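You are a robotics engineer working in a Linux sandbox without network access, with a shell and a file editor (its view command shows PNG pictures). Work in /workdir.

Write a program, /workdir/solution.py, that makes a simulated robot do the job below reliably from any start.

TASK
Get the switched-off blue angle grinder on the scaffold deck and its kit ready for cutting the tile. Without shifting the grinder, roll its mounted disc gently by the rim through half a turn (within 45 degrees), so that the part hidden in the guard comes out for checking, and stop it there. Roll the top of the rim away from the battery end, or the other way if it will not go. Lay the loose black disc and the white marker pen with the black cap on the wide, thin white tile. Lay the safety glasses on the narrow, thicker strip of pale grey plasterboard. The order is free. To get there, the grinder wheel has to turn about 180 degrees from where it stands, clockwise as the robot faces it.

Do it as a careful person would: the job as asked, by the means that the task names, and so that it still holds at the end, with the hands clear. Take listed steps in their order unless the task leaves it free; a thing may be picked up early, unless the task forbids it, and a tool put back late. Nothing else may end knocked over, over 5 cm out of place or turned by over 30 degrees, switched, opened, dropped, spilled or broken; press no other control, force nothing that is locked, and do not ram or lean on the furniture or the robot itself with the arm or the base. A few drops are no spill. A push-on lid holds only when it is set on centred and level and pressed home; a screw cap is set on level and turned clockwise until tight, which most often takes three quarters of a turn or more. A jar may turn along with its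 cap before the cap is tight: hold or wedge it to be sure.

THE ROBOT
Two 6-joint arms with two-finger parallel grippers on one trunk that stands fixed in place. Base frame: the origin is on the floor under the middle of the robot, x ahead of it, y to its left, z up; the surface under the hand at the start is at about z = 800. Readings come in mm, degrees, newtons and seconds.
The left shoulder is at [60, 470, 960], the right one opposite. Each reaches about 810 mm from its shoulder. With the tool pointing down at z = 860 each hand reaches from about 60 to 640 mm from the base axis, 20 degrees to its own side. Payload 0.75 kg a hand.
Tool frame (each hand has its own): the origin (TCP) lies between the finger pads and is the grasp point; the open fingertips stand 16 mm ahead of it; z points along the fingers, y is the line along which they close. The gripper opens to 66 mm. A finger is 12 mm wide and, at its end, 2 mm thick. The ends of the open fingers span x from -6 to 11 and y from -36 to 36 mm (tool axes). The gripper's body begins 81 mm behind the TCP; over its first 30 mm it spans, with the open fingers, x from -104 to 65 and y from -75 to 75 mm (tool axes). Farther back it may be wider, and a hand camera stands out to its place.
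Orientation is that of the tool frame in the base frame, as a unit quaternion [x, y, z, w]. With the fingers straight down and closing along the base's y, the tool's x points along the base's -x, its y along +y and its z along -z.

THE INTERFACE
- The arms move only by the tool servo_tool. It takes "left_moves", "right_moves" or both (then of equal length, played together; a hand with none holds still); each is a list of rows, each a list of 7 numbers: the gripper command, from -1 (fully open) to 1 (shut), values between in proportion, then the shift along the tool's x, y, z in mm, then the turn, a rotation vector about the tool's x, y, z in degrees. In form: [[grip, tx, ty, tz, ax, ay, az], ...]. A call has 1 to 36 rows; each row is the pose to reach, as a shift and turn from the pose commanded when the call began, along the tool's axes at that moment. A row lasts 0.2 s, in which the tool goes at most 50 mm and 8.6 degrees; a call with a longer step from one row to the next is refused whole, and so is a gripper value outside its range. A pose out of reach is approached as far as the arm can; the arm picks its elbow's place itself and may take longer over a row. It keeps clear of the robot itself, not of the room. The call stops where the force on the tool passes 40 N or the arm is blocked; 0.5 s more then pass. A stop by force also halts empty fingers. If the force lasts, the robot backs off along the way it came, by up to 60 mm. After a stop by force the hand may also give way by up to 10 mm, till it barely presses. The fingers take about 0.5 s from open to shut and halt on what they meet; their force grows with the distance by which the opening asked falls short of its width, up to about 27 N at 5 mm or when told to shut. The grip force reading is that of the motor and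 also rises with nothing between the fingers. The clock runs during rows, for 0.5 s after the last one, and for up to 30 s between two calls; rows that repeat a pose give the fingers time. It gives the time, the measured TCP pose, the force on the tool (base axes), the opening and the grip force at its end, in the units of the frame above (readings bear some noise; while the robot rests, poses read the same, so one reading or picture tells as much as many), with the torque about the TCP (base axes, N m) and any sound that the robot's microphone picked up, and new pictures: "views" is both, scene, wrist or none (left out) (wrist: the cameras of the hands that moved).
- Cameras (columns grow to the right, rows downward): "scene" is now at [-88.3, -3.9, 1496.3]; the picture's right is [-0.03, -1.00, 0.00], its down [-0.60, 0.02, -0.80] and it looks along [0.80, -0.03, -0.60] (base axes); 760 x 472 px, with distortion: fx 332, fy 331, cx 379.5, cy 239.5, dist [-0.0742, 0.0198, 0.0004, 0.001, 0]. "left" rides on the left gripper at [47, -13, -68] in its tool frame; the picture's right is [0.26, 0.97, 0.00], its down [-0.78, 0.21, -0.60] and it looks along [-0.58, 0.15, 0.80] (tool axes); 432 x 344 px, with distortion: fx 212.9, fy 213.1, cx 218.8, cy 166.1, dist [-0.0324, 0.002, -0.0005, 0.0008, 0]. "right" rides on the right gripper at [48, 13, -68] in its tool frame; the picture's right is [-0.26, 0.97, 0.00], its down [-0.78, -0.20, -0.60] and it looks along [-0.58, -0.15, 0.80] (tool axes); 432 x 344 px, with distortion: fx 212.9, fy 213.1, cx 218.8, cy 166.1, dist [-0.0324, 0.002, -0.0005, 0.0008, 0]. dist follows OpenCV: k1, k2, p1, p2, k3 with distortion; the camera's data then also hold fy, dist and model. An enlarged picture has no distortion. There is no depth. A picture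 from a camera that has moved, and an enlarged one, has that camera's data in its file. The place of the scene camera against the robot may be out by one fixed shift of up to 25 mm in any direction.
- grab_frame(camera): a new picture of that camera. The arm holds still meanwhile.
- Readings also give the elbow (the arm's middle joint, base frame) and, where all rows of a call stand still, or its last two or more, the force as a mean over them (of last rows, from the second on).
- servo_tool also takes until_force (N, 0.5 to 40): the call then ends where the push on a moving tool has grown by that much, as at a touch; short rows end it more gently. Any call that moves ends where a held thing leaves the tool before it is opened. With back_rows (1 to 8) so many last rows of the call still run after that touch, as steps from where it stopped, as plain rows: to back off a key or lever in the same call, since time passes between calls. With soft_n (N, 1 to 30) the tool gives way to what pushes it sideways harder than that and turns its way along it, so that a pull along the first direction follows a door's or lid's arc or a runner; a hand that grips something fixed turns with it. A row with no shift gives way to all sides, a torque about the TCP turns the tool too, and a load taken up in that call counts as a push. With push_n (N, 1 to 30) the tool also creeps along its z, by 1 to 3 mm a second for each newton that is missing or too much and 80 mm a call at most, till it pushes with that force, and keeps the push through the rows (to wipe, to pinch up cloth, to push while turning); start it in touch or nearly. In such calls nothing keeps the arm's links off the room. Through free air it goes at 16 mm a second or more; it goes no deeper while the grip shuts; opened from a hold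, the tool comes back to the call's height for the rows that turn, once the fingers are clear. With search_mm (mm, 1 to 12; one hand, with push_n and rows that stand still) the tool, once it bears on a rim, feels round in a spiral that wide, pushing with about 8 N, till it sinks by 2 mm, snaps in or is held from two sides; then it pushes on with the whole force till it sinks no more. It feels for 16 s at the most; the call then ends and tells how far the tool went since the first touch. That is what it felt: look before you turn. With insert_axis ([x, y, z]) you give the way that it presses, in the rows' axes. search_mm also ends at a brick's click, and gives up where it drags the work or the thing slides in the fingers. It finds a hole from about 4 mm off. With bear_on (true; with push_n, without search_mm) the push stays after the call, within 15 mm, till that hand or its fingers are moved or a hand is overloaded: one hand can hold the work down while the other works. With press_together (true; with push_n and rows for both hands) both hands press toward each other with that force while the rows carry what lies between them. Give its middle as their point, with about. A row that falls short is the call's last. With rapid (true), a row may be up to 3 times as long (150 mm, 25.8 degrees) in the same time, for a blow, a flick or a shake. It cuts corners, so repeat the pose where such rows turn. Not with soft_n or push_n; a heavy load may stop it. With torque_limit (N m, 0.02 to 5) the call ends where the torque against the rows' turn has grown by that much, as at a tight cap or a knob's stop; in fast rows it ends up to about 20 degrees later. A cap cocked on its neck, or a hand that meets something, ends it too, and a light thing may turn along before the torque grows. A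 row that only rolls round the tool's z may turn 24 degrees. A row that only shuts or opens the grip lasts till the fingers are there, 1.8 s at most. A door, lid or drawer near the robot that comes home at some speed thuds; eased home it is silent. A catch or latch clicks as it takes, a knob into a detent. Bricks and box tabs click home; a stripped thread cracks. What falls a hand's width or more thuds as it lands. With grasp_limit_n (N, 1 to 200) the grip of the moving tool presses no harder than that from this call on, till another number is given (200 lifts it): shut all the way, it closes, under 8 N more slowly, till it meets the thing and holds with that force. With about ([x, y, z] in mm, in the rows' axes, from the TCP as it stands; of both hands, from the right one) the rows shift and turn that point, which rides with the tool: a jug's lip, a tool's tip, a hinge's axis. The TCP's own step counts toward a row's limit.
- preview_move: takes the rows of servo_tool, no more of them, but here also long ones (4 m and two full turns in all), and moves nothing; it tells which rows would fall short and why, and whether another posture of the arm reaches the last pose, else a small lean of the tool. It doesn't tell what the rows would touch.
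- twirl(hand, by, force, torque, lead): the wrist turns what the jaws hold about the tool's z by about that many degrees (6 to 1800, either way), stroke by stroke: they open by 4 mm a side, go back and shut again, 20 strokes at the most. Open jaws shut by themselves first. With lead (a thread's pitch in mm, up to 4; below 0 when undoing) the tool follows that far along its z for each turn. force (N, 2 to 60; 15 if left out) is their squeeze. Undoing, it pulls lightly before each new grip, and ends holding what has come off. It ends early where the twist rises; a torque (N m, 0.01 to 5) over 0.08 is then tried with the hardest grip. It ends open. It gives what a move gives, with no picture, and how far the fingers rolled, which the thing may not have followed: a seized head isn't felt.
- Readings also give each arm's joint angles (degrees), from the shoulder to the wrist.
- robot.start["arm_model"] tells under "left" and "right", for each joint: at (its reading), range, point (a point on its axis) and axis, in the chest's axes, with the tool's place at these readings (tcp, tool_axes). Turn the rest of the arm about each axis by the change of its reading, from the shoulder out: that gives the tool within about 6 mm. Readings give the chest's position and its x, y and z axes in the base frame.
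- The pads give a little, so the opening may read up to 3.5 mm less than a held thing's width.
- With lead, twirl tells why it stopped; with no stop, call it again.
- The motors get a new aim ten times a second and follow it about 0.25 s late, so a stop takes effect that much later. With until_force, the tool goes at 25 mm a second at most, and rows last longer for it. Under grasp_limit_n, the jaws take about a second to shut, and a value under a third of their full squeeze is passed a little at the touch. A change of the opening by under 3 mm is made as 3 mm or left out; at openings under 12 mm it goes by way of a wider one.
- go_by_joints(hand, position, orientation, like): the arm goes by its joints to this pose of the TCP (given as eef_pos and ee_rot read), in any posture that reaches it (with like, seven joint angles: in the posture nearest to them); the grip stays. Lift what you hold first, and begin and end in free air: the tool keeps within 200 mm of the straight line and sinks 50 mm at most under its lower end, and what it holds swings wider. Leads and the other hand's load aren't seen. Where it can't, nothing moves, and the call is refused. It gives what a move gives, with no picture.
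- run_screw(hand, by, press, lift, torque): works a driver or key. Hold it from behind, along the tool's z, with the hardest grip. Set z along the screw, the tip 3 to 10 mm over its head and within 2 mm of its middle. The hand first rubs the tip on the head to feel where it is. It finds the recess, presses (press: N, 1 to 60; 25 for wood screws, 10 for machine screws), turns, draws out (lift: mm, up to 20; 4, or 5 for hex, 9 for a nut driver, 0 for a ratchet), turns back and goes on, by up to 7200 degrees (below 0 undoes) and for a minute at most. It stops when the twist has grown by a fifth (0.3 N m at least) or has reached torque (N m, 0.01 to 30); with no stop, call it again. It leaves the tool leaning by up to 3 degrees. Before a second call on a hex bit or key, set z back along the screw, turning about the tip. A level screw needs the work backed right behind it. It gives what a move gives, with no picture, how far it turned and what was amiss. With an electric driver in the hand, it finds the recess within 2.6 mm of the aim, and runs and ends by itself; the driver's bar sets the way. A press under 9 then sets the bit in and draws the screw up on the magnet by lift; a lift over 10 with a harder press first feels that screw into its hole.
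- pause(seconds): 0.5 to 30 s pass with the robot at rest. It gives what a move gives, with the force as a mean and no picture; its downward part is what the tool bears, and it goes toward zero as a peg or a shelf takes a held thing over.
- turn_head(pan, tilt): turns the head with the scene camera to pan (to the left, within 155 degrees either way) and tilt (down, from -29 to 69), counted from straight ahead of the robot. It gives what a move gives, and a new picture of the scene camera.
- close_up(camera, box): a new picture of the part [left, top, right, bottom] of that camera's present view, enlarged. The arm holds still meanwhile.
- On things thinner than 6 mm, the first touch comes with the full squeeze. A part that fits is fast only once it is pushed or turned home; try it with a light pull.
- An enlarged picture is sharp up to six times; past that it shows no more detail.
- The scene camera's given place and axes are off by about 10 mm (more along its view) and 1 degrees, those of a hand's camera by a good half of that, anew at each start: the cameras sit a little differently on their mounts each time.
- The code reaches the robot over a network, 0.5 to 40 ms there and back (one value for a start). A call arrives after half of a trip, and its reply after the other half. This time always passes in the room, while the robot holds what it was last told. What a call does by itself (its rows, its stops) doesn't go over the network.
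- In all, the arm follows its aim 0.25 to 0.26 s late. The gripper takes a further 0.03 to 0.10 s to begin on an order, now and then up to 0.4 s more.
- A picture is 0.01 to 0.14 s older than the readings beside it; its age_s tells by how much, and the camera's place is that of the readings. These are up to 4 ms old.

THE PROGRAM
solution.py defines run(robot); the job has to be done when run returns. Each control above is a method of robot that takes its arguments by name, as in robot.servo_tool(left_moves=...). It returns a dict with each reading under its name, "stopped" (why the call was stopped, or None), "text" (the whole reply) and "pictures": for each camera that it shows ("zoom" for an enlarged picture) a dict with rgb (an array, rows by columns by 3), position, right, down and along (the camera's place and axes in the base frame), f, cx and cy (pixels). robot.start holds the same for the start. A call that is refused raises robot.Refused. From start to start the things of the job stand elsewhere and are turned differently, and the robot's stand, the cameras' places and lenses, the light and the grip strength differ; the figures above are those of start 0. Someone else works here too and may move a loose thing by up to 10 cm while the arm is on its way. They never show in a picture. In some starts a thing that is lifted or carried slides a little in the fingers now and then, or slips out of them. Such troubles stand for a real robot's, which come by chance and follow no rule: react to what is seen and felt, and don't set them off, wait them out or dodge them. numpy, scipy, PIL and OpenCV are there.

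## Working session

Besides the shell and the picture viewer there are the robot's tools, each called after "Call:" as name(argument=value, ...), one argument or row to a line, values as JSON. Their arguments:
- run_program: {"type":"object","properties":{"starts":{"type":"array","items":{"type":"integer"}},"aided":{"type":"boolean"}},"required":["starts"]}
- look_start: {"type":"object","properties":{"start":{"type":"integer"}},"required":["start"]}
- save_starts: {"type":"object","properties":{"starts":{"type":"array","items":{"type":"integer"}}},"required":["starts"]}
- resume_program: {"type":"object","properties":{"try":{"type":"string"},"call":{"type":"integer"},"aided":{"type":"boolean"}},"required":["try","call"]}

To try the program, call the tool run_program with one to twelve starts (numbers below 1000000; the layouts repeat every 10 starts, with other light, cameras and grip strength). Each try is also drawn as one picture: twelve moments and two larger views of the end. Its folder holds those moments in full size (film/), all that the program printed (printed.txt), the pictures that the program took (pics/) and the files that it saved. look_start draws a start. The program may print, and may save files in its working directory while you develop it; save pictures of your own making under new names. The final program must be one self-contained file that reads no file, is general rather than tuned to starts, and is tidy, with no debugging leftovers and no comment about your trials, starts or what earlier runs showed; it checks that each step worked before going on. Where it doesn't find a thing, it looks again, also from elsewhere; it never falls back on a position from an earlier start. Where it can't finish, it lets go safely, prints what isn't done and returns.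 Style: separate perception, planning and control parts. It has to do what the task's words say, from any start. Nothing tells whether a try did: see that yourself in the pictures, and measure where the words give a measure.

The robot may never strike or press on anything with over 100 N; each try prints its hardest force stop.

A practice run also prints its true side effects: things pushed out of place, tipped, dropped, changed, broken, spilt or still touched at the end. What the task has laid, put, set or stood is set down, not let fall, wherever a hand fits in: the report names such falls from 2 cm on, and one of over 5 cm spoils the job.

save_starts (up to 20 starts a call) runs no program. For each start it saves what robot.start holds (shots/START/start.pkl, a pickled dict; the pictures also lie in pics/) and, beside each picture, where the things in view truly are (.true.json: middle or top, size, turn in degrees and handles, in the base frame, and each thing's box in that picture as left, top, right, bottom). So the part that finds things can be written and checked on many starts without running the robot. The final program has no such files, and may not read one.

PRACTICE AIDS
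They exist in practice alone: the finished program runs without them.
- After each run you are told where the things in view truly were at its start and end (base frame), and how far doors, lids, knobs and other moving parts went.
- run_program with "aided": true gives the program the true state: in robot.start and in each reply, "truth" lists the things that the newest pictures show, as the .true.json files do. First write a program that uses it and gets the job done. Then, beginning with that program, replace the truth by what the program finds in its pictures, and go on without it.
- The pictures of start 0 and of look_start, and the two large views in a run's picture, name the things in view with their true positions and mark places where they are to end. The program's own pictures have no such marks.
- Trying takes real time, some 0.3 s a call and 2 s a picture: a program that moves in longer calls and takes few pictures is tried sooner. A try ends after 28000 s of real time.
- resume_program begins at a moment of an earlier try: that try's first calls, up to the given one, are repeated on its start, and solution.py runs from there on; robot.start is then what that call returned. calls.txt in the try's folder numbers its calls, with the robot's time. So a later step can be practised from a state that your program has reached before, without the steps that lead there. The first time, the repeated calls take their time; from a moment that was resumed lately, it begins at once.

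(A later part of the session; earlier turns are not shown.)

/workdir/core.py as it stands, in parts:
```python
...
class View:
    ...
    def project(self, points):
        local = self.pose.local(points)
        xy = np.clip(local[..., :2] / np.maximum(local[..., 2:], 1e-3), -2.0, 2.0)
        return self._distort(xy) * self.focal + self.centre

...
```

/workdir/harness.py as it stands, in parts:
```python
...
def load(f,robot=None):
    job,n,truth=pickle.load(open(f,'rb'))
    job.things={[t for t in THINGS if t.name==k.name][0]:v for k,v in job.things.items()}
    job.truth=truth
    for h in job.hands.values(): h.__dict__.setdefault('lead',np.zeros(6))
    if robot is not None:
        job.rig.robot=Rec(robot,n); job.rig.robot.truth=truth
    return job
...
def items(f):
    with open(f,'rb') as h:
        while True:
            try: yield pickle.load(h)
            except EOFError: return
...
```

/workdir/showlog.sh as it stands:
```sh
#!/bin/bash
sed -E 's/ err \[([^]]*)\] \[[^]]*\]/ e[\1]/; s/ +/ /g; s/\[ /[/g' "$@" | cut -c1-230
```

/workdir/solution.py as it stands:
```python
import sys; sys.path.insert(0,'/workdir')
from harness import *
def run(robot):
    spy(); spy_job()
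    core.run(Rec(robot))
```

Call:
run_program(
  starts=[100,110,113,120,123,114,115,116,117,118],
  aided=true,
)

```text
start 100: the program ran to its end; ended at 459 s after 250 calls; force stops 0; side effects: none; picture: runs/024_start100/film.png
truly, at the start (base frame, mm): grinder wheel middle [485.0, -198.0, 851.0], turned to -0.0 degrees (shut 0.0, open 360.0); grinding disc middle [572.0, -327.0, 803.0], turned 30.0 degrees; wall tile middle [426.0, -17.0, 803.0], turned 87.0 degrees; marker pen middle [646.0, -134.0, 809.0], turned 36.0 degrees; safety glasses middle [366.0, 325.0, 813.0], turned 83.0 degrees; plasterboard strip middle [673.0, 128.0, 810.0], turned -122.0 degrees; angle grinder switch middle [394.0, -298.0, 877.0], turned to -0.0 degrees (shut 0.0, open 60.0); angle grinder middle [396.0, -317.0, 836.0], turned 67.0 degrees; battery pack middle [336.0, -423.0, 845.0], turned 67.0 degrees; steel square middle [660.0, 36.0, 802.0], turned -22.0 degrees; pack A catch middle [316.0, -472.0, 844.0], turned to -0.0 degrees (shut 0.0, open 28.0)
truly, at the end (base frame, mm): grinder wheel middle [485.0, -198.0, 851.0], turned to 185.5 degrees (shut 0.0, open 360.0); grinding disc middle [395.0, -17.0, 810.0], turned 154.0 degrees; wall tile middle [429.0, -17.0, 803.0], turned 87.0 degrees; marker pen middle [499.0, -31.0, 816.0], turned 87.0 degrees; safety glasses middle [664.0, 136.0, 829.0], turned 57.0 degrees; plasterboard strip middle [673.0, 128.0, 810.0], turned -122.0 degrees; pack A catch middle [316.0, -472.0, 844.0], turned to -0.0 degrees (shut 0.0, open 28.0); battery pack middle [336.0, -423.0, 845.0], turned 67.0 degrees; angle grinder switch middle [395.0, -298.0, 877.0], turned to -0.0 degrees (shut 0.0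, open 60.0); angle grinder middle [396.0, -317.0, 836.0], turned 67.0 degrees; cordless screwdriver chuck middle [596.0, 578.0, 824.0], turned to -0.0 degrees (shut 0.0, open 360.0); long stud offcut middle [514.0, 763.0, 815.0], turned -89.0 degrees; screwdriver direction switch middle [668.0, 531.0, 855.0], turned to -0.0 degrees (shut 0.0, open 60.0)
truly, parts that move: grinder wheel turns from 0 (shut) to 360 (open) degrees: -0 at the start, -0.5 to 185.5 on the way, 185.5 at the end; angle grinder switch turns from 0 (shut) to 60 (open) degrees: -0 at the start, -0 to -0 on the way, -0 at the end; pack A catch turns from 0 (shut) to 28 (open) degrees: -0 at the start, -0 to -0 on the way, -0 at the end; cordless screwdriver chuck turns from 0 (shut) to 360 (open) degrees: -0 at the start, -0 to -0 on the way, -0 at the end; screwdriver direction switch turns from 0 (shut) to 60 (open) degrees: -0 at the start, -0 to -0 on the way, -0 at the end
Setback: the right arm stopped in row 4 (right hand): the held thing left the tool; the commanded pose is now the measured one.
Done: all three things are laid, and the wheel has turned by 173 degrees.

start 110: the program ran to its end; ended at 396 s after 220 calls; force stops 0; side effects: none; picture: runs/024_start110/film.png
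truly, at the start (base frame, mm): grinder wheel middle [485.0, -198.0, 851.0], turned to -0.0 degrees (shut 0.0, open 360.0); grinding disc middle [572.0, -327.0, 803.0], turned 30.0 degrees; wall tile middle [426.0, -17.0, 803.0], turned 87.0 degrees; marker pen middle [646.0, -134.0, 809.0], turned 36.0 degrees; safety glasses middle [366.0, 325.0, 813.0], turned 83.0 degrees; plasterboard strip middle [673.0, 128.0, 810.0], turned -122.0 degrees; angle grinder switch middle [394.0, -298.0, 877.0], turned to -0.0 degrees (shut 0.0, open 60.0); angle grinder middle [396.0, -317.0, 836.0], turned 67.0 degrees; steel square middle [660.0, 36.0, 802.0], turned -22.0 degrees; battery pack middle [336.0, -423.0, 845.0], turned 67.0 degrees; pack A catch middle [316.0, -472.0, 844.0], turned to -0.0 degrees (shut 0.0, open 28.0)
truly, at the end (base frame, mm): grinder wheel middle [486.0, -198.0, 851.0], turned to 180.8 degrees (shut 0.0, open 360.0); grinding disc middle [398.0, 4.0, 810.0], turned -55.0 degrees; wall tile middle [426.0, -17.0, 803.0], turned 87.0 degrees; marker pen middle [500.0, -33.0, 816.0], turned 87.0 degrees; safety glasses middle [663.0, 133.0, 829.0], turned 57.0 degrees; plasterboard strip middle [673.0, 128.0, 810.0], turned -122.0 degrees; pack A catch middle [315.0, -471.0, 844.0], turned to -0.0 degrees (shut 0.0, open 28.0); battery pack middle [336.0, -423.0, 845.0], turned 66.0 degrees; angle grinder switch middle [395.0, -298.0, 877.0], turned to -0.0 degrees (shut 0.0, open 60.0); angle grinder middle [397.0, -317.0, 836.0], turned 66.0 degrees; cordless screwdriver chuck middle [596.0, 578.0, 824.0], turned to -0.0 degrees (shut 0.0, open 360.0); long stud offcut middle [514.0, 763.0, 815.0], turned -89.0 degrees; screwdriver direction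 switch middle [668.0, 531.0, 855.0], turned to -0.0 degrees (shut 0.0, open 60.0)
truly, parts that move: grinder wheel turns from 0 (shut) to 360 (open) degrees: -0 at the start, -0 to 180.8 on the way, 180.8 at the end; angle grinder switch turns from 0 (shut) to 60 (open) degrees: -0 at the start, -0 to -0 on the way, -0 at the end; pack A catch turns from 0 (shut) to 28 (open) degrees: -0 at the start, -0 to -0 on the way, -0 at the end; cordless screwdriver chuck turns from 0 (shut) to 360 (open) degrees: -0 at the start, -0 to -0 on the way, -0 at the end; screwdriver direction switch turns from 0 (shut) to 60 (open) degrees: -0 at the start, -0 to -0 on the way, -0 at the end
Done: all three things are laid, and the wheel has turned by 178 degrees.

start 113: the program ran to its end; ended at 461 s after 245 calls; force stops 0; side effects: none; picture: runs/024_start113/film.png
truly, at the start (base frame, mm): grinder wheel middle [485.0, -198.0, 851.0], turned to -0.0 degrees (shut 0.0, open 360.0); grinding disc middle [572.0, -327.0, 803.0], turned 30.0 degrees; wall tile middle [407.0, -32.0, 803.0], turned 95.0 degrees; marker pen middle [626.0, -63.0, 809.0], turned -155.0 degrees; safety glasses middle [464.0, 259.0, 813.0], turned -45.0 degrees; plasterboard strip middle [673.0, 128.0, 810.0], turned -122.0 degrees; angle grinder switch middle [394.0, -298.0, 877.0], turned to -0.0 degrees (shut 0.0, open 60.0); angle grinder middle [396.0, -317.0, 836.0], turned 67.0 degrees; battery pack middle [336.0, -423.0, 845.0], turned 67.0 degrees; pack A catch middle [316.0, -472.0, 844.0], turned to -0.0 degrees (shut 0.0, open 28.0); steel square middle [660.0, 36.0, 802.0], turned -22.0 degrees; tape measure middle [705.0, -354.0, 818.0], turned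 -40.0 degrees
truly, at the end (base frame, mm): grinder wheel middle [485.0, -198.0, 851.0], turned to 183.4 degrees (shut 0.0, open 360.0); grinding disc middle [385.0, -50.0, 810.0], turned -76.0 degrees; wall tile middle [416.0, -31.0, 803.0], turned 95.0 degrees; marker pen middle [487.0, -35.0, 816.0], turned -86.0 degrees; safety glasses middle [672.0, 135.0, 829.0], turned 56.0 degrees; plasterboard strip middle [673.0, 128.0, 810.0], turned -122.0 degrees; pack A catch middle [315.0, -471.0, 844.0], turned to -0.0 degrees (shut 0.0, open 28.0); battery pack middle [336.0, -423.0, 845.0], turned 67.0 degrees; angle grinder switch middle [395.0, -298.0, 877.0], turned to -0.0 degrees (shut 0.0, open 60.0); angle grinder middle [397.0, -317.0, 836.0], turned 67.0 degrees; cordless screwdriver chuck middle [596.0, 578.0, 824.0], turned to -0.0 degrees (shut 0.0, open 360.0); long stud offcut middle [514.0, 763.0, 815.0], turned -89.0 degrees; screwdriver direction switch middle [668.0, 531.0, 855.0], turned to -0.0 degrees (shut 0.0, open 60.0)
truly, parts that move: grinder wheel turns from 0 (shut) to 360 (open) degrees: -0 at the start, -0.5 to 183.4 on the way, 183.4 at the end; angle grinder switch turns from 0 (shut) to 60 (open) degrees: -0 at the start, -0 to -0 on the way, -0 at the end; pack A catch turns from 0 (shut) to 28 (open) degrees: -0 at the start, -0 to -0 on the way, -0 at the end; cordless screwdriver chuck turns from 0 (shut) to 360 (open) degrees: -0 at the start, -0 to -0 on the way, -0 at the end; screwdriver direction switch turns from 0 (shut) to 60 (open) degrees: -0 at the start, -0 to -0 on the way, -0 at the end
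Setback: the hand's camera does not show the loose disc at the expected place.
Done: all three things are laid, and the wheel has turned by 177 degrees.

start 120: the program ran to its end; ended at 463 s after 241 calls; force stops 0; side effects: none; picture: runs/024_start120/film.png
truly, at the start (base frame, mm): grinder wheel middle [485.0, -198.0, 851.0], turned to -0.0 degrees (shut 0.0, open 360.0); grinding disc middle [572.0, -327.0, 803.0], turned 30.0 degrees; wall tile middle [426.0, -17.0, 803.0], turned 87.0 degrees; marker pen middle [646.0, -134.0, 809.0], turned 36.0 degrees; safety glasses middle [366.0, 325.0, 813.0], turned 83.0 degrees; plasterboard strip middle [673.0, 128.0, 810.0], turned -122.0 degrees; angle grinder switch middle [394.0, -298.0, 877.0], turned to -0.0 degrees (shut 0.0, open 60.0); angle grinder middle [396.0, -317.0, 836.0], turned 67.0 degrees; battery pack middle [336.0, -423.0, 845.0], turned 67.0 degrees; pack A catch middle [316.0, -472.0, 844.0], turned to -0.0 degrees (shut 0.0, open 28.0); steel square middle [660.0, 36.0, 802.0], turned -22.0 degrees
truly, at the end (base frame, mm): grinder wheel middle [484.0, -198.0, 851.0], turned to 191.0 degrees (shut 0.0, open 360.0); grinding disc middle [390.0, -34.0, 810.0], turned -117.0 degrees; wall tile middle [425.0, -17.0, 803.0], turned 87.0 degrees; marker pen middle [489.0, -26.0, 816.0], turned 87.0 degrees; safety glasses middle [668.0, 137.0, 829.0], turned 56.0 degrees; plasterboard strip middle [673.0, 128.0, 810.0], turned -122.0 degrees; pack A catch middle [316.0, -472.0, 844.0], turned to -0.0 degrees (shut 0.0, open 28.0); battery pack middle [336.0, -423.0, 845.0], turned 67.0 degrees; angle grinder switch middle [394.0, -298.0, 877.0], turned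 to -0.0 degrees (shut 0.0, open 60.0); angle grinder middle [396.0, -317.0, 836.0], turned 67.0 degrees; cordless screwdriver chuck middle [596.0, 578.0, 824.0], turned to -0.0 degrees (shut 0.0, open 360.0); long stud offcut middle [514.0, 763.0, 815.0], turned -89.0 degrees; screwdriver direction switch middle [668.0, 531.0, 855.0], turned to -0.0 degrees (shut 0.0, open 60.0)
truly, parts that move: grinder wheel turns from 0 (shut) to 360 (open) degrees: -0 at the start, -0 to 191 on the way, 191 at the end; angle grinder switch turns from 0 (shut) to 60 (open) degrees: -0 at the start, -0 to -0 on the way, -0 at the end; pack A catch turns from 0 (shut) to 28 (open) degrees: -0 at the start, -0 to -0 on the way, -0 at the end; cordless screwdriver chuck turns from 0 (shut) to 360 (open) degrees: -0 at the start, -0 to -0 on the way, -0 at the end; screwdriver direction switch turns from 0 (shut) to 60 (open) degrees: -0 at the start, -0 to -0 on the way, -0 at the end
Setback: the hand's camera does not show the loose disc at the expected place.
Done: all three things are laid, and the wheel has turned by 179 degrees.

start 123: the program ran to its end; ended at 706 s after 298 calls; force stops 0; side effects: none; picture: runs/024_start123/film.png
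truly, at the start (base frame, mm): grinder wheel middle [485.0, -198.0, 851.0], turned to -0.0 degrees (shut 0.0, open 360.0); grinding disc middle [572.0, -327.0, 803.0], turned 30.0 degrees; wall tile middle [407.0, -32.0, 803.0], turned 95.0 degrees; marker pen middle [626.0, -63.0, 809.0], turned -155.0 degrees; safety glasses middle [464.0, 259.0, 813.0], turned -45.0 degrees; plasterboard strip middle [673.0, 128.0, 810.0], turned -122.0 degrees; angle grinder switch middle [394.0, -298.0, 877.0], turned to -0.0 degrees (shut 0.0, open 60.0); angle grinder middle [396.0, -317.0, 836.0], turned 67.0 degrees; battery pack middle [336.0, -423.0, 845.0], turned 67.0 degrees; pack A catch middle [316.0, -472.0, 844.0], turned to -0.0 degrees (shut 0.0, open 28.0); steel square middle [660.0, 36.0, 802.0], turned -22.0 degrees; tape measure middle [705.0, -354.0, 818.0], turned -40.0 degrees
truly, at the end (base frame, mm): grinder wheel middle [484.0, -197.0, 851.0], turned to 194.6 degrees (shut 0.0, open 360.0); grinding disc middle [374.0, -35.0, 810.0], turned -152.0 degrees; wall tile middle [407.0, -32.0, 803.0], turned 95.0 degrees; marker pen middle [689.0, -125.0, 809.0], turned -141.0 degrees; safety glasses middle [670.0, 133.0, 829.0], turned 54.0 degrees; plasterboard strip middle [673.0, 128.0, 810.0], turned -122.0 degrees; pack A catch middle [316.0, -472.0, 844.0], turned to -0.0 degrees (shut 0.0, open 28.0); battery pack middle [336.0, -423.0, 845.0], turned 67.0 degrees; angle grinder switch middle [394.0, -298.0, 877.0], turned to -0.0 degrees (shut 0.0, open 60.0); angle grinder middle [396.0, -317.0, 836.0], turned 67.0 degrees; cordless screwdriver chuck middle [596.0, 578.0, 824.0], turned to -0.0 degrees (shut 0.0, open 360.0); long stud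 offcut middle [514.0, 763.0, 815.0], turned -89.0 degrees; screwdriver direction switch middle [668.0, 531.0, 855.0], turned to -0.0 degrees (shut 0.0, open 60.0)
truly, parts that move: grinder wheel turns from 0 (shut) to 360 (open) degrees: -0 at the start, -0 to 194.6 on the way, 194.6 at the end; angle grinder switch turns from 0 (shut) to 60 (open) degrees: -0 at the start, -0 to -0 on the way, -0 at the end; pack A catch turns from 0 (shut) to 28 (open) degrees: -0 at the start, -0 to -0 on the way, -0 at the end; cordless screwdriver chuck turns from 0 (shut) to 360 (open) degrees: -0 at the start, -0 to -0 on the way, -0 at the end; screwdriver direction switch turns from 0 (shut) to 60 (open) degrees: -0 at the start, -0 to -0 on the way, -0 at the end
Setback: the hand's camera does not show the marker pen at the expected place.
Setback: the hand's camera does not show the tile at the expected place.
Setback: the hand's camera does not show the tile at the expected place.
Setback: the hand's camera does not show the tile at the expected place.
Setback: the hand's camera does not show the tile at the expected place.
Setback: the hand's camera does not show the tile at the expected place.
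Setback: the hand's camera does not show the tile at the expected place.
Setback: the hand's camera does not show the tile at the expected place.
Not done: laying the marker pen on the tile.

start 114: the program ran to its end; ended at 393 s after 219 calls; force stops 0; side effects: none; picture: runs/024_start114/film.png
truly, at the start (base frame, mm): grinder wheel middle [435.0, -248.0, 851.0], turned to -0.0 degrees (shut 0.0, open 360.0); grinding disc middle [522.0, -377.0, 803.0], turned 30.0 degrees; wall tile middle [384.0, 0.0, 803.0], turned -2.0 degrees; marker pen middle [636.0, -109.0, 809.0], turned -162.0 degrees; safety glasses middle [371.0, 262.0, 813.0], turned 99.0 degrees; plasterboard strip middle [623.0, 78.0, 810.0], turned -122.0 degrees; angle grinder switch middle [344.0, -348.0, 877.0], turned to -0.0 degrees (shut 0.0, open 60.0); angle grinder middle [346.0, -367.0, 836.0], turned 67.0 degrees; battery pack middle [286.0, -473.0, 845.0], turned 67.0 degrees; steel square middle [610.0, -14.0, 802.0], turned -22.0 degrees; pack A catch middle [266.0, -522.0, 844.0], turned to -0.0 degrees (shut 0.0, open 28.0); tape measure middle [655.0, -404.0, 818.0], turned -40.0 degrees
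truly, at the end (base frame, mm): grinder wheel middle [435.0, -248.0, 851.0], turned to 191.4 degrees (shut 0.0, open 360.0); grinding disc middle [368.0, 33.0, 810.0], turned -23.0 degrees; wall tile middle [385.0, 2.0, 803.0], turned -1.0 degrees; marker pen middle [386.0, -69.0, 816.0], turned 178.0 degrees; safety glasses middle [616.0, 83.0, 829.0], turned 56.0 degrees; plasterboard strip middle [623.0, 78.0, 810.0], turned -122.0 degrees; pack A catch middle [266.0, -521.0, 844.0], turned to -0.0 degrees (shut 0.0, open 28.0); battery pack middle [286.0, -473.0, 845.0], turned 67.0 degrees; angle grinder switch middle [345.0, -348.0, 877.0], turned to -0.0 degrees (shut 0.0, open 60.0); angle grinder middle [346.0, -367.0, 836.0], turned 67.0 degrees; cordless screwdriver chuck middle [546.0, 528.0, 824.0], turned to -0.0 degrees (shut 0.0, open 360.0); long stud offcut middle [464.0, 713.0, 815.0], turned -89.0 degrees; screwdriver direction switch middle [618.0, 481.0, 855.0], turned to -0.0 degrees (shut 0.0, open 60.0); cordless screwdriver run button middle [625.0, 507.0, 824.0], slid to -0.0 (shut 0.0, open 4.0); cordless screwdriver middle [644.0, 493.0, 824.0], turned 144.0 degrees; carpenter pencil middle [630.0, -650.0, 803.0], turned 0.0 degrees
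truly, parts that move: grinder wheel turns from 0 (shut) to 360 (open) degrees: -0 at the start, -0 to 191.4 on the way, 191.4 at the end; angle grinder switch turns from 0 (shut) to 60 (open) degrees: -0 at the start, -0 to -0 on the way, -0 at the end; pack A catch turns from 0 (shut) to 28 (open) degrees: -0 at the start, -0 to -0 on the way, -0 at the end; cordless screwdriver chuck turns from 0 (shut) to 360 (open) degrees: -0 at the start, -0 to -0 on the way, -0 at the end; screwdriver direction switch turns from 0 (shut) to 60 (open) degrees: -0 at the start, -0 to -0 on the way, -0 at the end; cordless screwdriver run button slides from 0 (shut) to 4 (open) mm: -0 at the start, -0 to -0 on the way, -0 at the end
Done: all three things are laid, and the wheel has turned by 179 degrees.

start 115: the program ran to its end; ended at 463 s after 238 calls; force stops 0; side effects: none; picture: runs/024_start115/film.png
truly, at the start (base frame, mm): grinder wheel middle [485.0, -148.0, 851.0], turned to -0.0 degrees (shut 0.0, open 360.0); grinding disc middle [572.0, -277.0, 803.0], turned 30.0 degrees; wall tile middle [412.0, 116.0, 803.0], turned -85.0 degrees; marker pen middle [647.0, -111.0, 809.0], turned 37.0 degrees; safety glasses middle [417.0, 320.0, 813.0], turned 124.0 degrees; plasterboard strip middle [673.0, 178.0, 810.0], turned -122.0 degrees; angle grinder switch middle [394.0, -248.0, 877.0], turned to -0.0 degrees (shut 0.0, open 60.0); angle grinder middle [396.0, -267.0, 836.0], turned 67.0 degrees; battery pack middle [336.0, -373.0, 845.0], turned 67.0 degrees; pack A catch middle [316.0, -422.0, 844.0], turned to -0.0 degrees (shut 0.0, open 28.0); steel square middle [660.0, 86.0, 802.0], turned -22.0 degrees
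truly, at the end (base frame, mm): grinder wheel middle [485.0, -148.0, 851.0], turned to 178.5 degrees (shut 0.0, open 360.0); grinding disc middle [382.0, 97.0, 810.0], turned 41.0 degrees; wall tile middle [410.0, 116.0, 803.0], turned -85.0 degrees; marker pen middle [470.0, 117.0, 816.0], turned 96.0 degrees; safety glasses middle [662.0, 180.0, 829.0], turned 58.0 degrees; plasterboard strip middle [673.0, 178.0, 810.0], turned -122.0 degrees; pack A catch middle [316.0, -422.0, 844.0], turned to -0.0 degrees (shut 0.0, open 28.0); battery pack middle [336.0, -373.0, 845.0], turned 67.0 degrees; angle grinder switch middle [395.0, -248.0, 877.0], turned to -0.0 degrees (shut 0.0, open 60.0); cordless screwdriver chuck middle [596.0, 628.0, 824.0], turned to -0.0 degrees (shut 0.0, open 360.0); angle grinder middle [396.0, -267.0, 836.0], turned 67.0 degrees; long stud offcut middle [514.0, 813.0, 815.0], turned -89.0 degrees; screwdriver direction switch middle [668.0, 581.0, 855.0], turned to -0.0 degrees (shut 0.0, open 60.0)
truly, parts that move: grinder wheel turns from 0 (shut) to 360 (open) degrees: -0 at the start, -0 to 178.5 on the way, 178.5 at the end; angle grinder switch turns from 0 (shut) to 60 (open) degrees: -0 at the start, -0 to -0 on the way, -0 at the end; pack A catch turns from 0 (shut) to 28 (open) degrees: -0 at the start, -0 to -0 on the way, -0 at the end; cordless screwdriver chuck turns from 0 (shut) to 360 (open) degrees: -0 at the start, -0 to -0 on the way, -0 at the end; screwdriver direction switch turns from 0 (shut) to 60 (open) degrees: -0 at the start, -0 to -0 on the way, -0 at the end
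Setback: the hand's camera does not show the safety glasses at the expected place.
Done: all three things are laid, and the wheel has turned by 178 degrees.

start 116: the program ran to its end; ended at 3464 s after 1367 calls; force stops 0; side effects: none; picture: runs/024_start116/film.png
truly, at the start (base frame, mm): grinder wheel middle [435.0, -98.0, 851.0], turned to -0.0 degrees (shut 0.0, open 360.0); grinding disc middle [522.0, -227.0, 803.0], turned 30.0 degrees; wall tile middle [354.0, 133.0, 803.0], turned -95.0 degrees; marker pen middle [574.0, 23.0, 809.0], turned 43.0 degrees; safety glasses middle [362.0, 343.0, 813.0], turned -54.0 degrees; plasterboard strip middle [623.0, 228.0, 810.0], turned -122.0 degrees; angle grinder switch middle [344.0, -198.0, 877.0], turned to -0.0 degrees (shut 0.0, open 60.0); angle grinder middle [346.0, -217.0, 836.0], turned 67.0 degrees; battery pack middle [286.0, -323.0, 845.0], turned 67.0 degrees; pack A catch middle [266.0, -372.0, 844.0], turned to -0.0 degrees (shut 0.0, open 28.0); tape measure middle [655.0, -254.0, 818.0], turned -40.0 degrees; steel square middle [610.0, 136.0, 802.0], turned -22.0 degrees
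truly, at the end (base frame, mm): grinder wheel middle [436.0, -98.0, 851.0], turned to 210.2 degrees (shut 0.0, open 360.0); grinding disc middle [522.0, -227.0, 803.0], turned 30.0 degrees; wall tile middle [354.0, 133.0, 803.0], turned -95.0 degrees; marker pen middle [574.0, 23.0, 809.0], turned 43.0 degrees; safety glasses middle [448.0, 334.0, 813.0], turned -55.0 degrees; plasterboard strip middle [623.0, 228.0, 810.0], turned -122.0 degrees; pack A catch middle [266.0, -371.0, 844.0], turned to -0.0 degrees (shut 0.0, open 28.0); battery pack middle [287.0, -323.0, 845.0], turned 66.0 degrees; cordless screwdriver chuck middle [546.0, 678.0, 824.0], turned to -0.0 degrees (shut 0.0, open 360.0); angle grinder switch middle [345.0, -199.0, 877.0], turned to -0.0 degrees (shut 0.0, open 60.0); screwdriver direction switch middle [618.0, 631.0, 855.0], turned to -0.0 degrees (shut 0.0, open 60.0); carpenter pencil middle [630.0, -500.0, 803.0], turned 0.0 degrees; angle grinder middle [347.0, -218.0, 836.0], turned 66.0 degrees; cordless screwdriver middle [644.0, 643.0, 824.0], turned 144.0 degrees; long stud offcut middle [464.0, 863.0, 815.0], turned -89.0 degrees
truly, parts that move: grinder wheel turns from 0 (shut) to 360 (open) degrees: -0 at the start, -0 to 210.2 on the way, 210.2 at the end; angle grinder switch turns from 0 (shut) to 60 (open) degrees: -0 at the start, -0 to -0 on the way, -0 at the end; pack A catch turns from 0 (shut) to 28 (open) degrees: -0 at the start, -0 to -0 on the way, -0 at the end; cordless screwdriver chuck turns from 0 (shut) to 360 (open) degrees: -0 at the start, -0 to -0 on the way, -0 at the end; screwdriver direction switch turns from 0 (shut) to 60 (open) degrees: -0 at the start, -0 to -0 on the way, -0 at the end
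Setback: no camera shows the loose disc.
Setback: no camera shows the loose disc.
Setback: no camera shows the loose disc.
Setback: the hand's camera does not show the tile at the expected place.
Setback: the hand's camera does not show the tile at the expected place.
Setback: the hand's camera does not show the tile at the expected place.
Setback: the hand's camera does not show the plasterboard strip at the expected place.
Setback: the hand's camera does not show the plasterboard strip at the expected place.
Setback: the hand's camera does not show the plasterboard strip at the expected place.
Setback: no camera shows the loose disc.
Setback: no camera shows the loose disc.
Setback: no camera shows the loose disc.
Setback: the hand's camera does not show the tile at the expected place.
Setback: the hand's camera does not show the tile at the expected place.
Setback: the hand's camera does not show the tile at the expected place.
Setback: the hand's camera does not show the plasterboard strip at the expected place.
Setback: the hand's camera does not show the safety glasses at the expected place.
Setback: the hand's camera does not show the plasterboard strip at the expected place.
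Setback: no camera shows the loose disc.
Setback: no camera shows the loose disc.
Setback: the hand's camera does not show the tile at the expected place.
Setback: the hand's camera does not show the tile at the expected place.
Setback: the hand's camera does not show the plasterboard strip at the expected place.
Setback: the hand's camera does not show the plasterboard strip at the expected place.
Not done: laying the loose disc on the tile.
Not done: laying the marker pen on the tile.
Not done: laying the safety glasses on the plasterboard strip.

start 117: the program ran to its end; ended at 398 s after 221 calls; force stops 0; side effects: none; picture: runs/024_start117/film.png
truly, at the start (base frame, mm): grinder wheel middle [435.0, -198.0, 851.0], turned to -0.0 degrees (shut 0.0, open 360.0); grinding disc middle [522.0, -327.0, 803.0], turned 30.0 degrees; wall tile middle [359.0, 5.0, 803.0], turned 11.0 degrees; marker pen middle [595.0, -166.0, 809.0], turned 14.0 degrees; safety glasses middle [333.0, 276.0, 813.0], turned 122.0 degrees; plasterboard strip middle [623.0, 128.0, 810.0], turned -122.0 degrees; angle grinder switch middle [344.0, -298.0, 877.0], turned to -0.0 degrees (shut 0.0, open 60.0); angle grinder middle [346.0, -317.0, 836.0], turned 67.0 degrees; battery pack middle [286.0, -423.0, 845.0], turned 67.0 degrees; steel square middle [610.0, 36.0, 802.0], turned -22.0 degrees; pack A catch middle [266.0, -472.0, 844.0], turned to -0.0 degrees (shut 0.0, open 28.0); tape measure middle [655.0, -354.0, 818.0], turned -40.0 degrees
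truly, at the end (base frame, mm): grinder wheel middle [436.0, -198.0, 851.0], turned to 182.0 degrees (shut 0.0, open 360.0); grinding disc middle [352.0, -32.0, 810.0], turned 31.0 degrees; wall tile middle [359.0, 1.0, 803.0], turned 11.0 degrees; marker pen middle [341.0, 71.0, 816.0], turned 11.0 degrees; safety glasses middle [612.0, 134.0, 829.0], turned 56.0 degrees; plasterboard strip middle [623.0, 128.0, 810.0], turned -122.0 degrees; pack A catch middle [266.0, -471.0, 844.0], turned to -0.0 degrees (shut 0.0, open 28.0); battery pack middle [287.0, -423.0, 845.0], turned 66.0 degrees; angle grinder switch middle [345.0, -299.0, 877.0], turned to -0.0 degrees (shut 0.0, open 60.0); cordless screwdriver chuck middle [546.0, 578.0, 824.0], turned to -0.0 degrees (shut 0.0, open 360.0); angle grinder middle [347.0, -318.0, 836.0], turned 66.0 degrees; long stud offcut middle [464.0, 763.0, 815.0], turned -89.0 degrees; screwdriver direction switch middle [618.0, 531.0, 855.0], turned to -0.0 degrees (shut 0.0, open 60.0); cordless screwdriver run button middle [625.0, 557.0, 824.0], slid to -0.0 (shut 0.0, open 4.0); carpenter pencil middle [630.0, -600.0, 803.0], turned 0.0 degrees; cordless screwdriver middle [644.0, 543.0, 824.0], turned 144.0 degrees
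truly, parts that move: grinder wheel turns from 0 (shut) to 360 (open) degrees: -0 at the start, -0.2 to 182 on the way, 182 at the end; angle grinder switch turns from 0 (shut) to 60 (open) degrees: -0 at the start, -0 to -0 on the way, -0 at the end; pack A catch turns from 0 (shut) to 28 (open) degrees: -0 at the start, -0 to -0 on the way, -0 at the end; cordless screwdriver chuck turns from 0 (shut) to 360 (open) degrees: -0 at the start, -0 to -0 on the way, -0 at the end; screwdriver direction switch turns from 0 (shut) to 60 (open) degrees: -0 at the start, -0 to -0 on the way, -0 at the end; cordless screwdriver run button slides from 0 (shut) to 4 (open) mm: -0 at the start, -0 to -0 on the way, -0 at the end
Done: all three things are laid, and the wheel has turned by 178 degrees.

start 118: the program ran to its end; ended at 507 s after 267 calls; force stops 0; side effects: none; picture: runs/024_start118/film.png
truly, at the start (base frame, mm): grinder wheel middle [485.0, -148.0, 851.0], turned to -0.0 degrees (shut 0.0, open 360.0); grinding disc middle [572.0, -277.0, 803.0], turned 30.0 degrees; wall tile middle [413.0, 95.0, 803.0], turned 6.0 degrees; marker pen middle [593.0, -16.0, 809.0], turned 21.0 degrees; safety glasses middle [386.0, 303.0, 813.0], turned 107.0 degrees; plasterboard strip middle [673.0, 178.0, 810.0], turned -122.0 degrees; angle grinder switch middle [394.0, -248.0, 877.0], turned to -0.0 degrees (shut 0.0, open 60.0); angle grinder middle [396.0, -267.0, 836.0], turned 67.0 degrees; battery pack middle [336.0, -373.0, 845.0], turned 67.0 degrees; pack A catch middle [316.0, -422.0, 844.0], turned to -0.0 degrees (shut 0.0, open 28.0); steel square middle [660.0, 86.0, 802.0], turned -22.0 degrees
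truly, at the end (base frame, mm): grinder wheel middle [484.0, -148.0, 851.0], turned to 184.9 degrees (shut 0.0, open 360.0); grinding disc middle [403.0, 60.0, 810.0], turned 13.0 degrees; wall tile middle [414.0, 92.0, 803.0], turned 6.0 degrees; marker pen middle [404.0, 152.0, 816.0], turned 21.0 degrees; safety glasses middle [665.0, 182.0, 829.0], turned 56.0 degrees; plasterboard strip middle [673.0, 178.0, 810.0], turned -122.0 degrees; pack A catch middle [316.0, -422.0, 844.0], turned to -0.0 degrees (shut 0.0, open 28.0); battery pack middle [336.0, -373.0, 845.0], turned 67.0 degrees; angle grinder switch middle [394.0, -248.0, 877.0], turned to -0.0 degrees (shut 0.0, open 60.0); cordless screwdriver chuck middle [596.0, 628.0, 824.0], turned to -0.0 degrees (shut 0.0, open 360.0); angle grinder middle [396.0, -267.0, 836.0], turned 67.0 degrees; screwdriver direction switch middle [668.0, 581.0, 855.0], turned to -0.0 degrees (shut 0.0, open 60.0); long stud offcut middle [514.0, 813.0, 815.0], turned -89.0 degrees
truly, parts that move: grinder wheel turns from 0 (shut) to 360 (open) degrees: -0 at the start, -0 to 184.9 on the way, 184.9 at the end; angle grinder switch turns from 0 (shut) to 60 (open) degrees: -0 at the start, -0 to -0 on the way, -0 at the end; pack A catch turns from 0 (shut) to 28 (open) degrees: -0 at the start, -0 to -0 on the way, -0 at the end; cordless screwdriver chuck turns from 0 (shut) to 360 (open) degrees: -0 at the start, -0 to -0 on the way, -0 at the end; screwdriver direction switch turns from 0 (shut) to 60 (open) degrees: -0 at the start, -0 to -0 on the way, -0 at the end
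Setback: the right arm stopped in row 4 (right hand): the held thing left the tool; the commanded pose is now the measured one.
Setback: the hand's camera does not show the marker pen at the expected place.
Done: all three things are laid, and the wheel has turned by 180 degrees.
```

```bash
cd /workdir; cp tmp/solution_022.py solution.py; ./showlog.sh runs/024_start116/log.txt | cut -c1-150 | grep -v "^ #" | awk '/^-- seek/{s=1} /=====/{s=0} !s' | head -40; echo; ./showlog.sh runs/024_start123/log.txt | cut -c1-150 | grep -v "^ #" | grep -E "near|^--|SETB|^tile|^marker" | head -44
```

```text
 search grind 0.84+1.00 0.67+0.38 0.63+0.37 
 search loose 0.82+0.40 0.72+0.44 0.67+0.42 NONE
 search marke 0.94+0.85 0.87+0.32 0.86+0.43 
 search safet 0.93+0.56 0.70+0.15 0.69+0.14 
 search tile 0.79+0.56 0.57+0.42 0.56+0.59 
 search plast 0.81+0.66 0.64+0.43 0.64+0.44 
===== survey t=186 cpu 39.2
grinder [447.3 -79.8 800. ] -20.7 true [435.0, -98.0, 851.0] None d [12.3 18.2]
marker pen [602.1 50.1 800. ] 42.3 true [574.0, 23.0, 809.0] 43.0 d [28.1 27.1]
safety glasses [367.4 382.4 800. ] -141.5 true [362.0, 343.0, 813.0] -54.0 d [5.4 39.4]
tile [364.9 156.4 800. ] 85.1 true [354.0, 133.0, 803.0] -95.0 d [10.9 23.4]
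plasterboard strip [666.9 273.1 800. ] 57.9 true [623.0, 228.0, 810.0] -122.0 d [43.9 45.1]
 undone ['loose disc', 'marker pen', 'safety glasses', 'grinder']
saved s0 at call 90
-- see_to loose disc
 SETBACK in see_to : no camera shows the loose disc
-- let_go
 search grind 0.84+1.00 0.67+0.39 0.64+0.45 
 search loose 0.80+0.41 0.72+0.38 0.71+0.48 NONE
 search marke 0.94+0.84 0.86+0.29 0.85+0.41 
 search safet 0.93+0.57 0.70+0.15 0.70+0.31 
 search tile 0.78+0.56 0.57+0.42 0.56+0.40 
 search plast 0.81+0.70 0.64+0.43 0.64+0.45 
===== survey t=293 cpu 39.8
grinder [449.4 -79.3 800. ] -20.5 true [435.0, -98.0, 851.0] None d [14.4 18.7]
marker pen [604.9 51.5 800. ] 42.4 true [574.0, 23.0, 809.0] 43.0 d [30.9 28.5]
safety glasses [367.6 383.9 800. ] -141.1 true [362.0, 343.0, 813.0] -54.0 d [5.6 40.9]
tile [366.4 157. 800. ] 85.3 true [354.0, 133.0, 803.0] -95.0 d [12.4 24. ]
plasterboard strip [669.7 275.5 800. ] 58.0 true [623.0, 228.0, 810.0] -122.0 d [46.7 47.5]
 undone ['loose disc', 'marker pen', 'safety glasses', 'grinder']
saved s1 at call 133
-- see_to loose disc
 SETBACK in see_to : no camera shows the loose disc
-- let_go
 search grind 0.84+1.00 0.67+0.41 0.63+0.52 
 search loose 0.81+0.41 0.73+0.46 0.69+0.42 NONE
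 search marke 0.94+0.85 0.87+0.30 0.85+0.39 
 search safet 0.92+0.55 0.70+0.25 0.69+0.30 
 search tile 0.78+0.56 0.57+0.42 0.56+0.39 
 search plast 0.81+0.70 0.64+0.45 0.64+0.43 

marker pen [626.1 -65. 800. ] -155.4 true [626.0, -63.0, 809.0] -155.0 d [0.1 -2. ]
tile [404.9 -32.1 799.7] 94.3 true [407.0, -32.0, 803.0] 95.0 d [-2.1 -0.1]
-- see_to loose disc
 near tile moved [-0.3 -0.9 0. ] 0 z 799.7 sup 0.83 n75 d [-2.5 -1. ]
-- pick right loose disc
 near loose moved [-0.5 1.8 0.6] 2 z 800.6 sup 0.96 n56 d [-3.2 -1.1]
 near loose moved [-0.4 -0.4 0.6] 1 z 801.2 sup 0.92 n52 d [-3.5 -1.4]
 near loose moved [-0.3 -0.3 -0.2] 4 z 801.0 sup 0.96 n49 d [-3.9 -1.8]
-- carry right loose disc
-- set_down right loose disc
marker pen [626.3 -64.9 800. ] -155.4 true [626.0, -63.0, 809.0] -155.0 d [0.3 -1.9]
tile [402. -32.2 799.7] 94.2 true [407.0, -32.0, 803.0] 95.0 d [-5. -0.2]
-- see_to marker pen
 near tile moved [3.5 0.8 0. ] 0 z 799.7 sup 0.91 n86 d [-1.5 0.6]
-- pick right marker pen
 near marke moved [0.9 0.9 0. ] 0 z 800.0 sup 0.74 n77 d [1.2 -1. ]
 near marke moved [5.8 -6.4 0. ] 0 z 800.0 sup 0.81 n79 d [0. 2.6]
 near marke moved [-12.2 -4.3 0. ] -1 z 800.0 sup -0.02 n73 d [-68.1 50.2]
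 SETBACK in pick : the hand's camera does not show the marker pen at the expected place
 SETBACK in see_to : the hand's camera does not show the marker pen at the expected place
-- let_go
marker pen [689.7 -127.2 800. ] -141.6 true [689.0, -125.0, 809.0] -141.0 d [0.7 -2.2]
tile [402. -32.3 799.7] 94.2 true [407.0, -32.0, 803.0] 95.0 d [-5. -0.3]
-- see_to marker pen
 near tile moved [0. 0. 0.] 0 z 799.7 sup 0.00 n0 d [-5. -0.3]
 SETBACK in see_to : the hand's camera does not show the tile at the expected place
-- let_go
marker pen [689.7 -127.8 800. ] -141.6 true [689.0, -125.0, 809.0] -141.0 d [0.7 -2.8]
tile [401.8 -32.6 799.7] 94.2 true [407.0, -32.0, 803.0] 95.0 d [-5.2 -0.6]
-- see_to marker pen
 near tile moved [0. 0. 0.] 0 z 799.7 sup 0.00 n0 d [-5.2 -0.6]
 SETBACK in see_to : the hand's camera does not show the tile at the expected place
-- let_go
marker pen [689.6 -127.8 800. ] -141.6 true [689.0, -125.0, 809.0] -141.0 d [0.6 -2.8]
tile [401.7 -32.6 799.7] 94.2 true [407.0, -32.0, 803.0] 95.0 d [-5.3 -0.6]
-- see_to safety glasses
 near plast moved [-4.9 -1.9 0. ] 0 z 805.1 sup 0.94 n217 d [-3.5 -3.2]
-- pick left safety glasses
 near safet moved [-3.3 1.1 1.6] -1 z 801.6 sup 0.94 n83 d [-4.1 3.6]
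 near safet moved [-0.3 0.4 1. ] -1 z 802.5 sup 0.90 n77 d [-4.4 4. ]
 near safet moved [-0.7 0.4 0.3] 0 z 802.9 sup 0.83 n70 d [-5.2 4.4]
-- carry left safety glasses
-- set_down left safety glasses
marker pen [685.6 -125.5 800. ] -141.2 true [689.0, -125.0, 809.0] -141.0 d [-3.4 -0.5]
```

```bash
cd /workdir; export OMP_NUM_THREADS=1; cat > tmp/v8.py <<'EOF'
import sys; sys.path.insert(0,'/workdir')
from harness import *
n,views,truth=next(items(sys.argv[1]+'/surveys.pkl'))
job=load(sys.argv[1]+'/s0.pkl'); c=job.rig.calibration
print(c.values[:6],c.values[6:12],c.values[24:30],len(c.holes),[ (s.view.camera[0],len(s.holes)) for s in c.sightings])
ims=[]
for v in views:
    im=v.rgb.copy()
    for u in v.project(c.holes):
        if np.abs(u).max()<3000: cv2.circle(im,tuple(np.round(u).astype(int)),2,(255,0,0),-1)
    ims.append(im)
cv2.imwrite('tmp/v.png',np.vstack([np.hstack(ims[:2]),np.hstack([ims[2],ims[2]*0])])[...,::-1])
EOF
python3 tmp/v8.py runs/024_start116
```

```text
[  2.1   0.1  -0.5 -23.4  49.6 -38.6] [-0.7 -0.2 -0.   2.3  0.4 -2.3] [-0.4 -0.5 -0.5  1.5 -4.   3. ] 153 [('s', 54), ('s', 46), ('s', 44), ('l', 22), ('l', 16), ('l', 12), ('l', 11), ('l', 14), ('l', 6), ('l', 19), ('l', 26), ('r', 28), ('r', 14), ('r', 12), ('r', 13), ('r', 11), ('r', 8), ('r', 22), ('r', 22), ('l', 21), ('l', 12), ('l', 13), ('l', 9), ('l', 10), ('l', 7), ('l', 21), ('l', 26), ('r', 24), ('r', 15), ('r', 14), ('r', 11), ('r', 11), ('r', 9), ('r', 22), ('r', 24)]
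```

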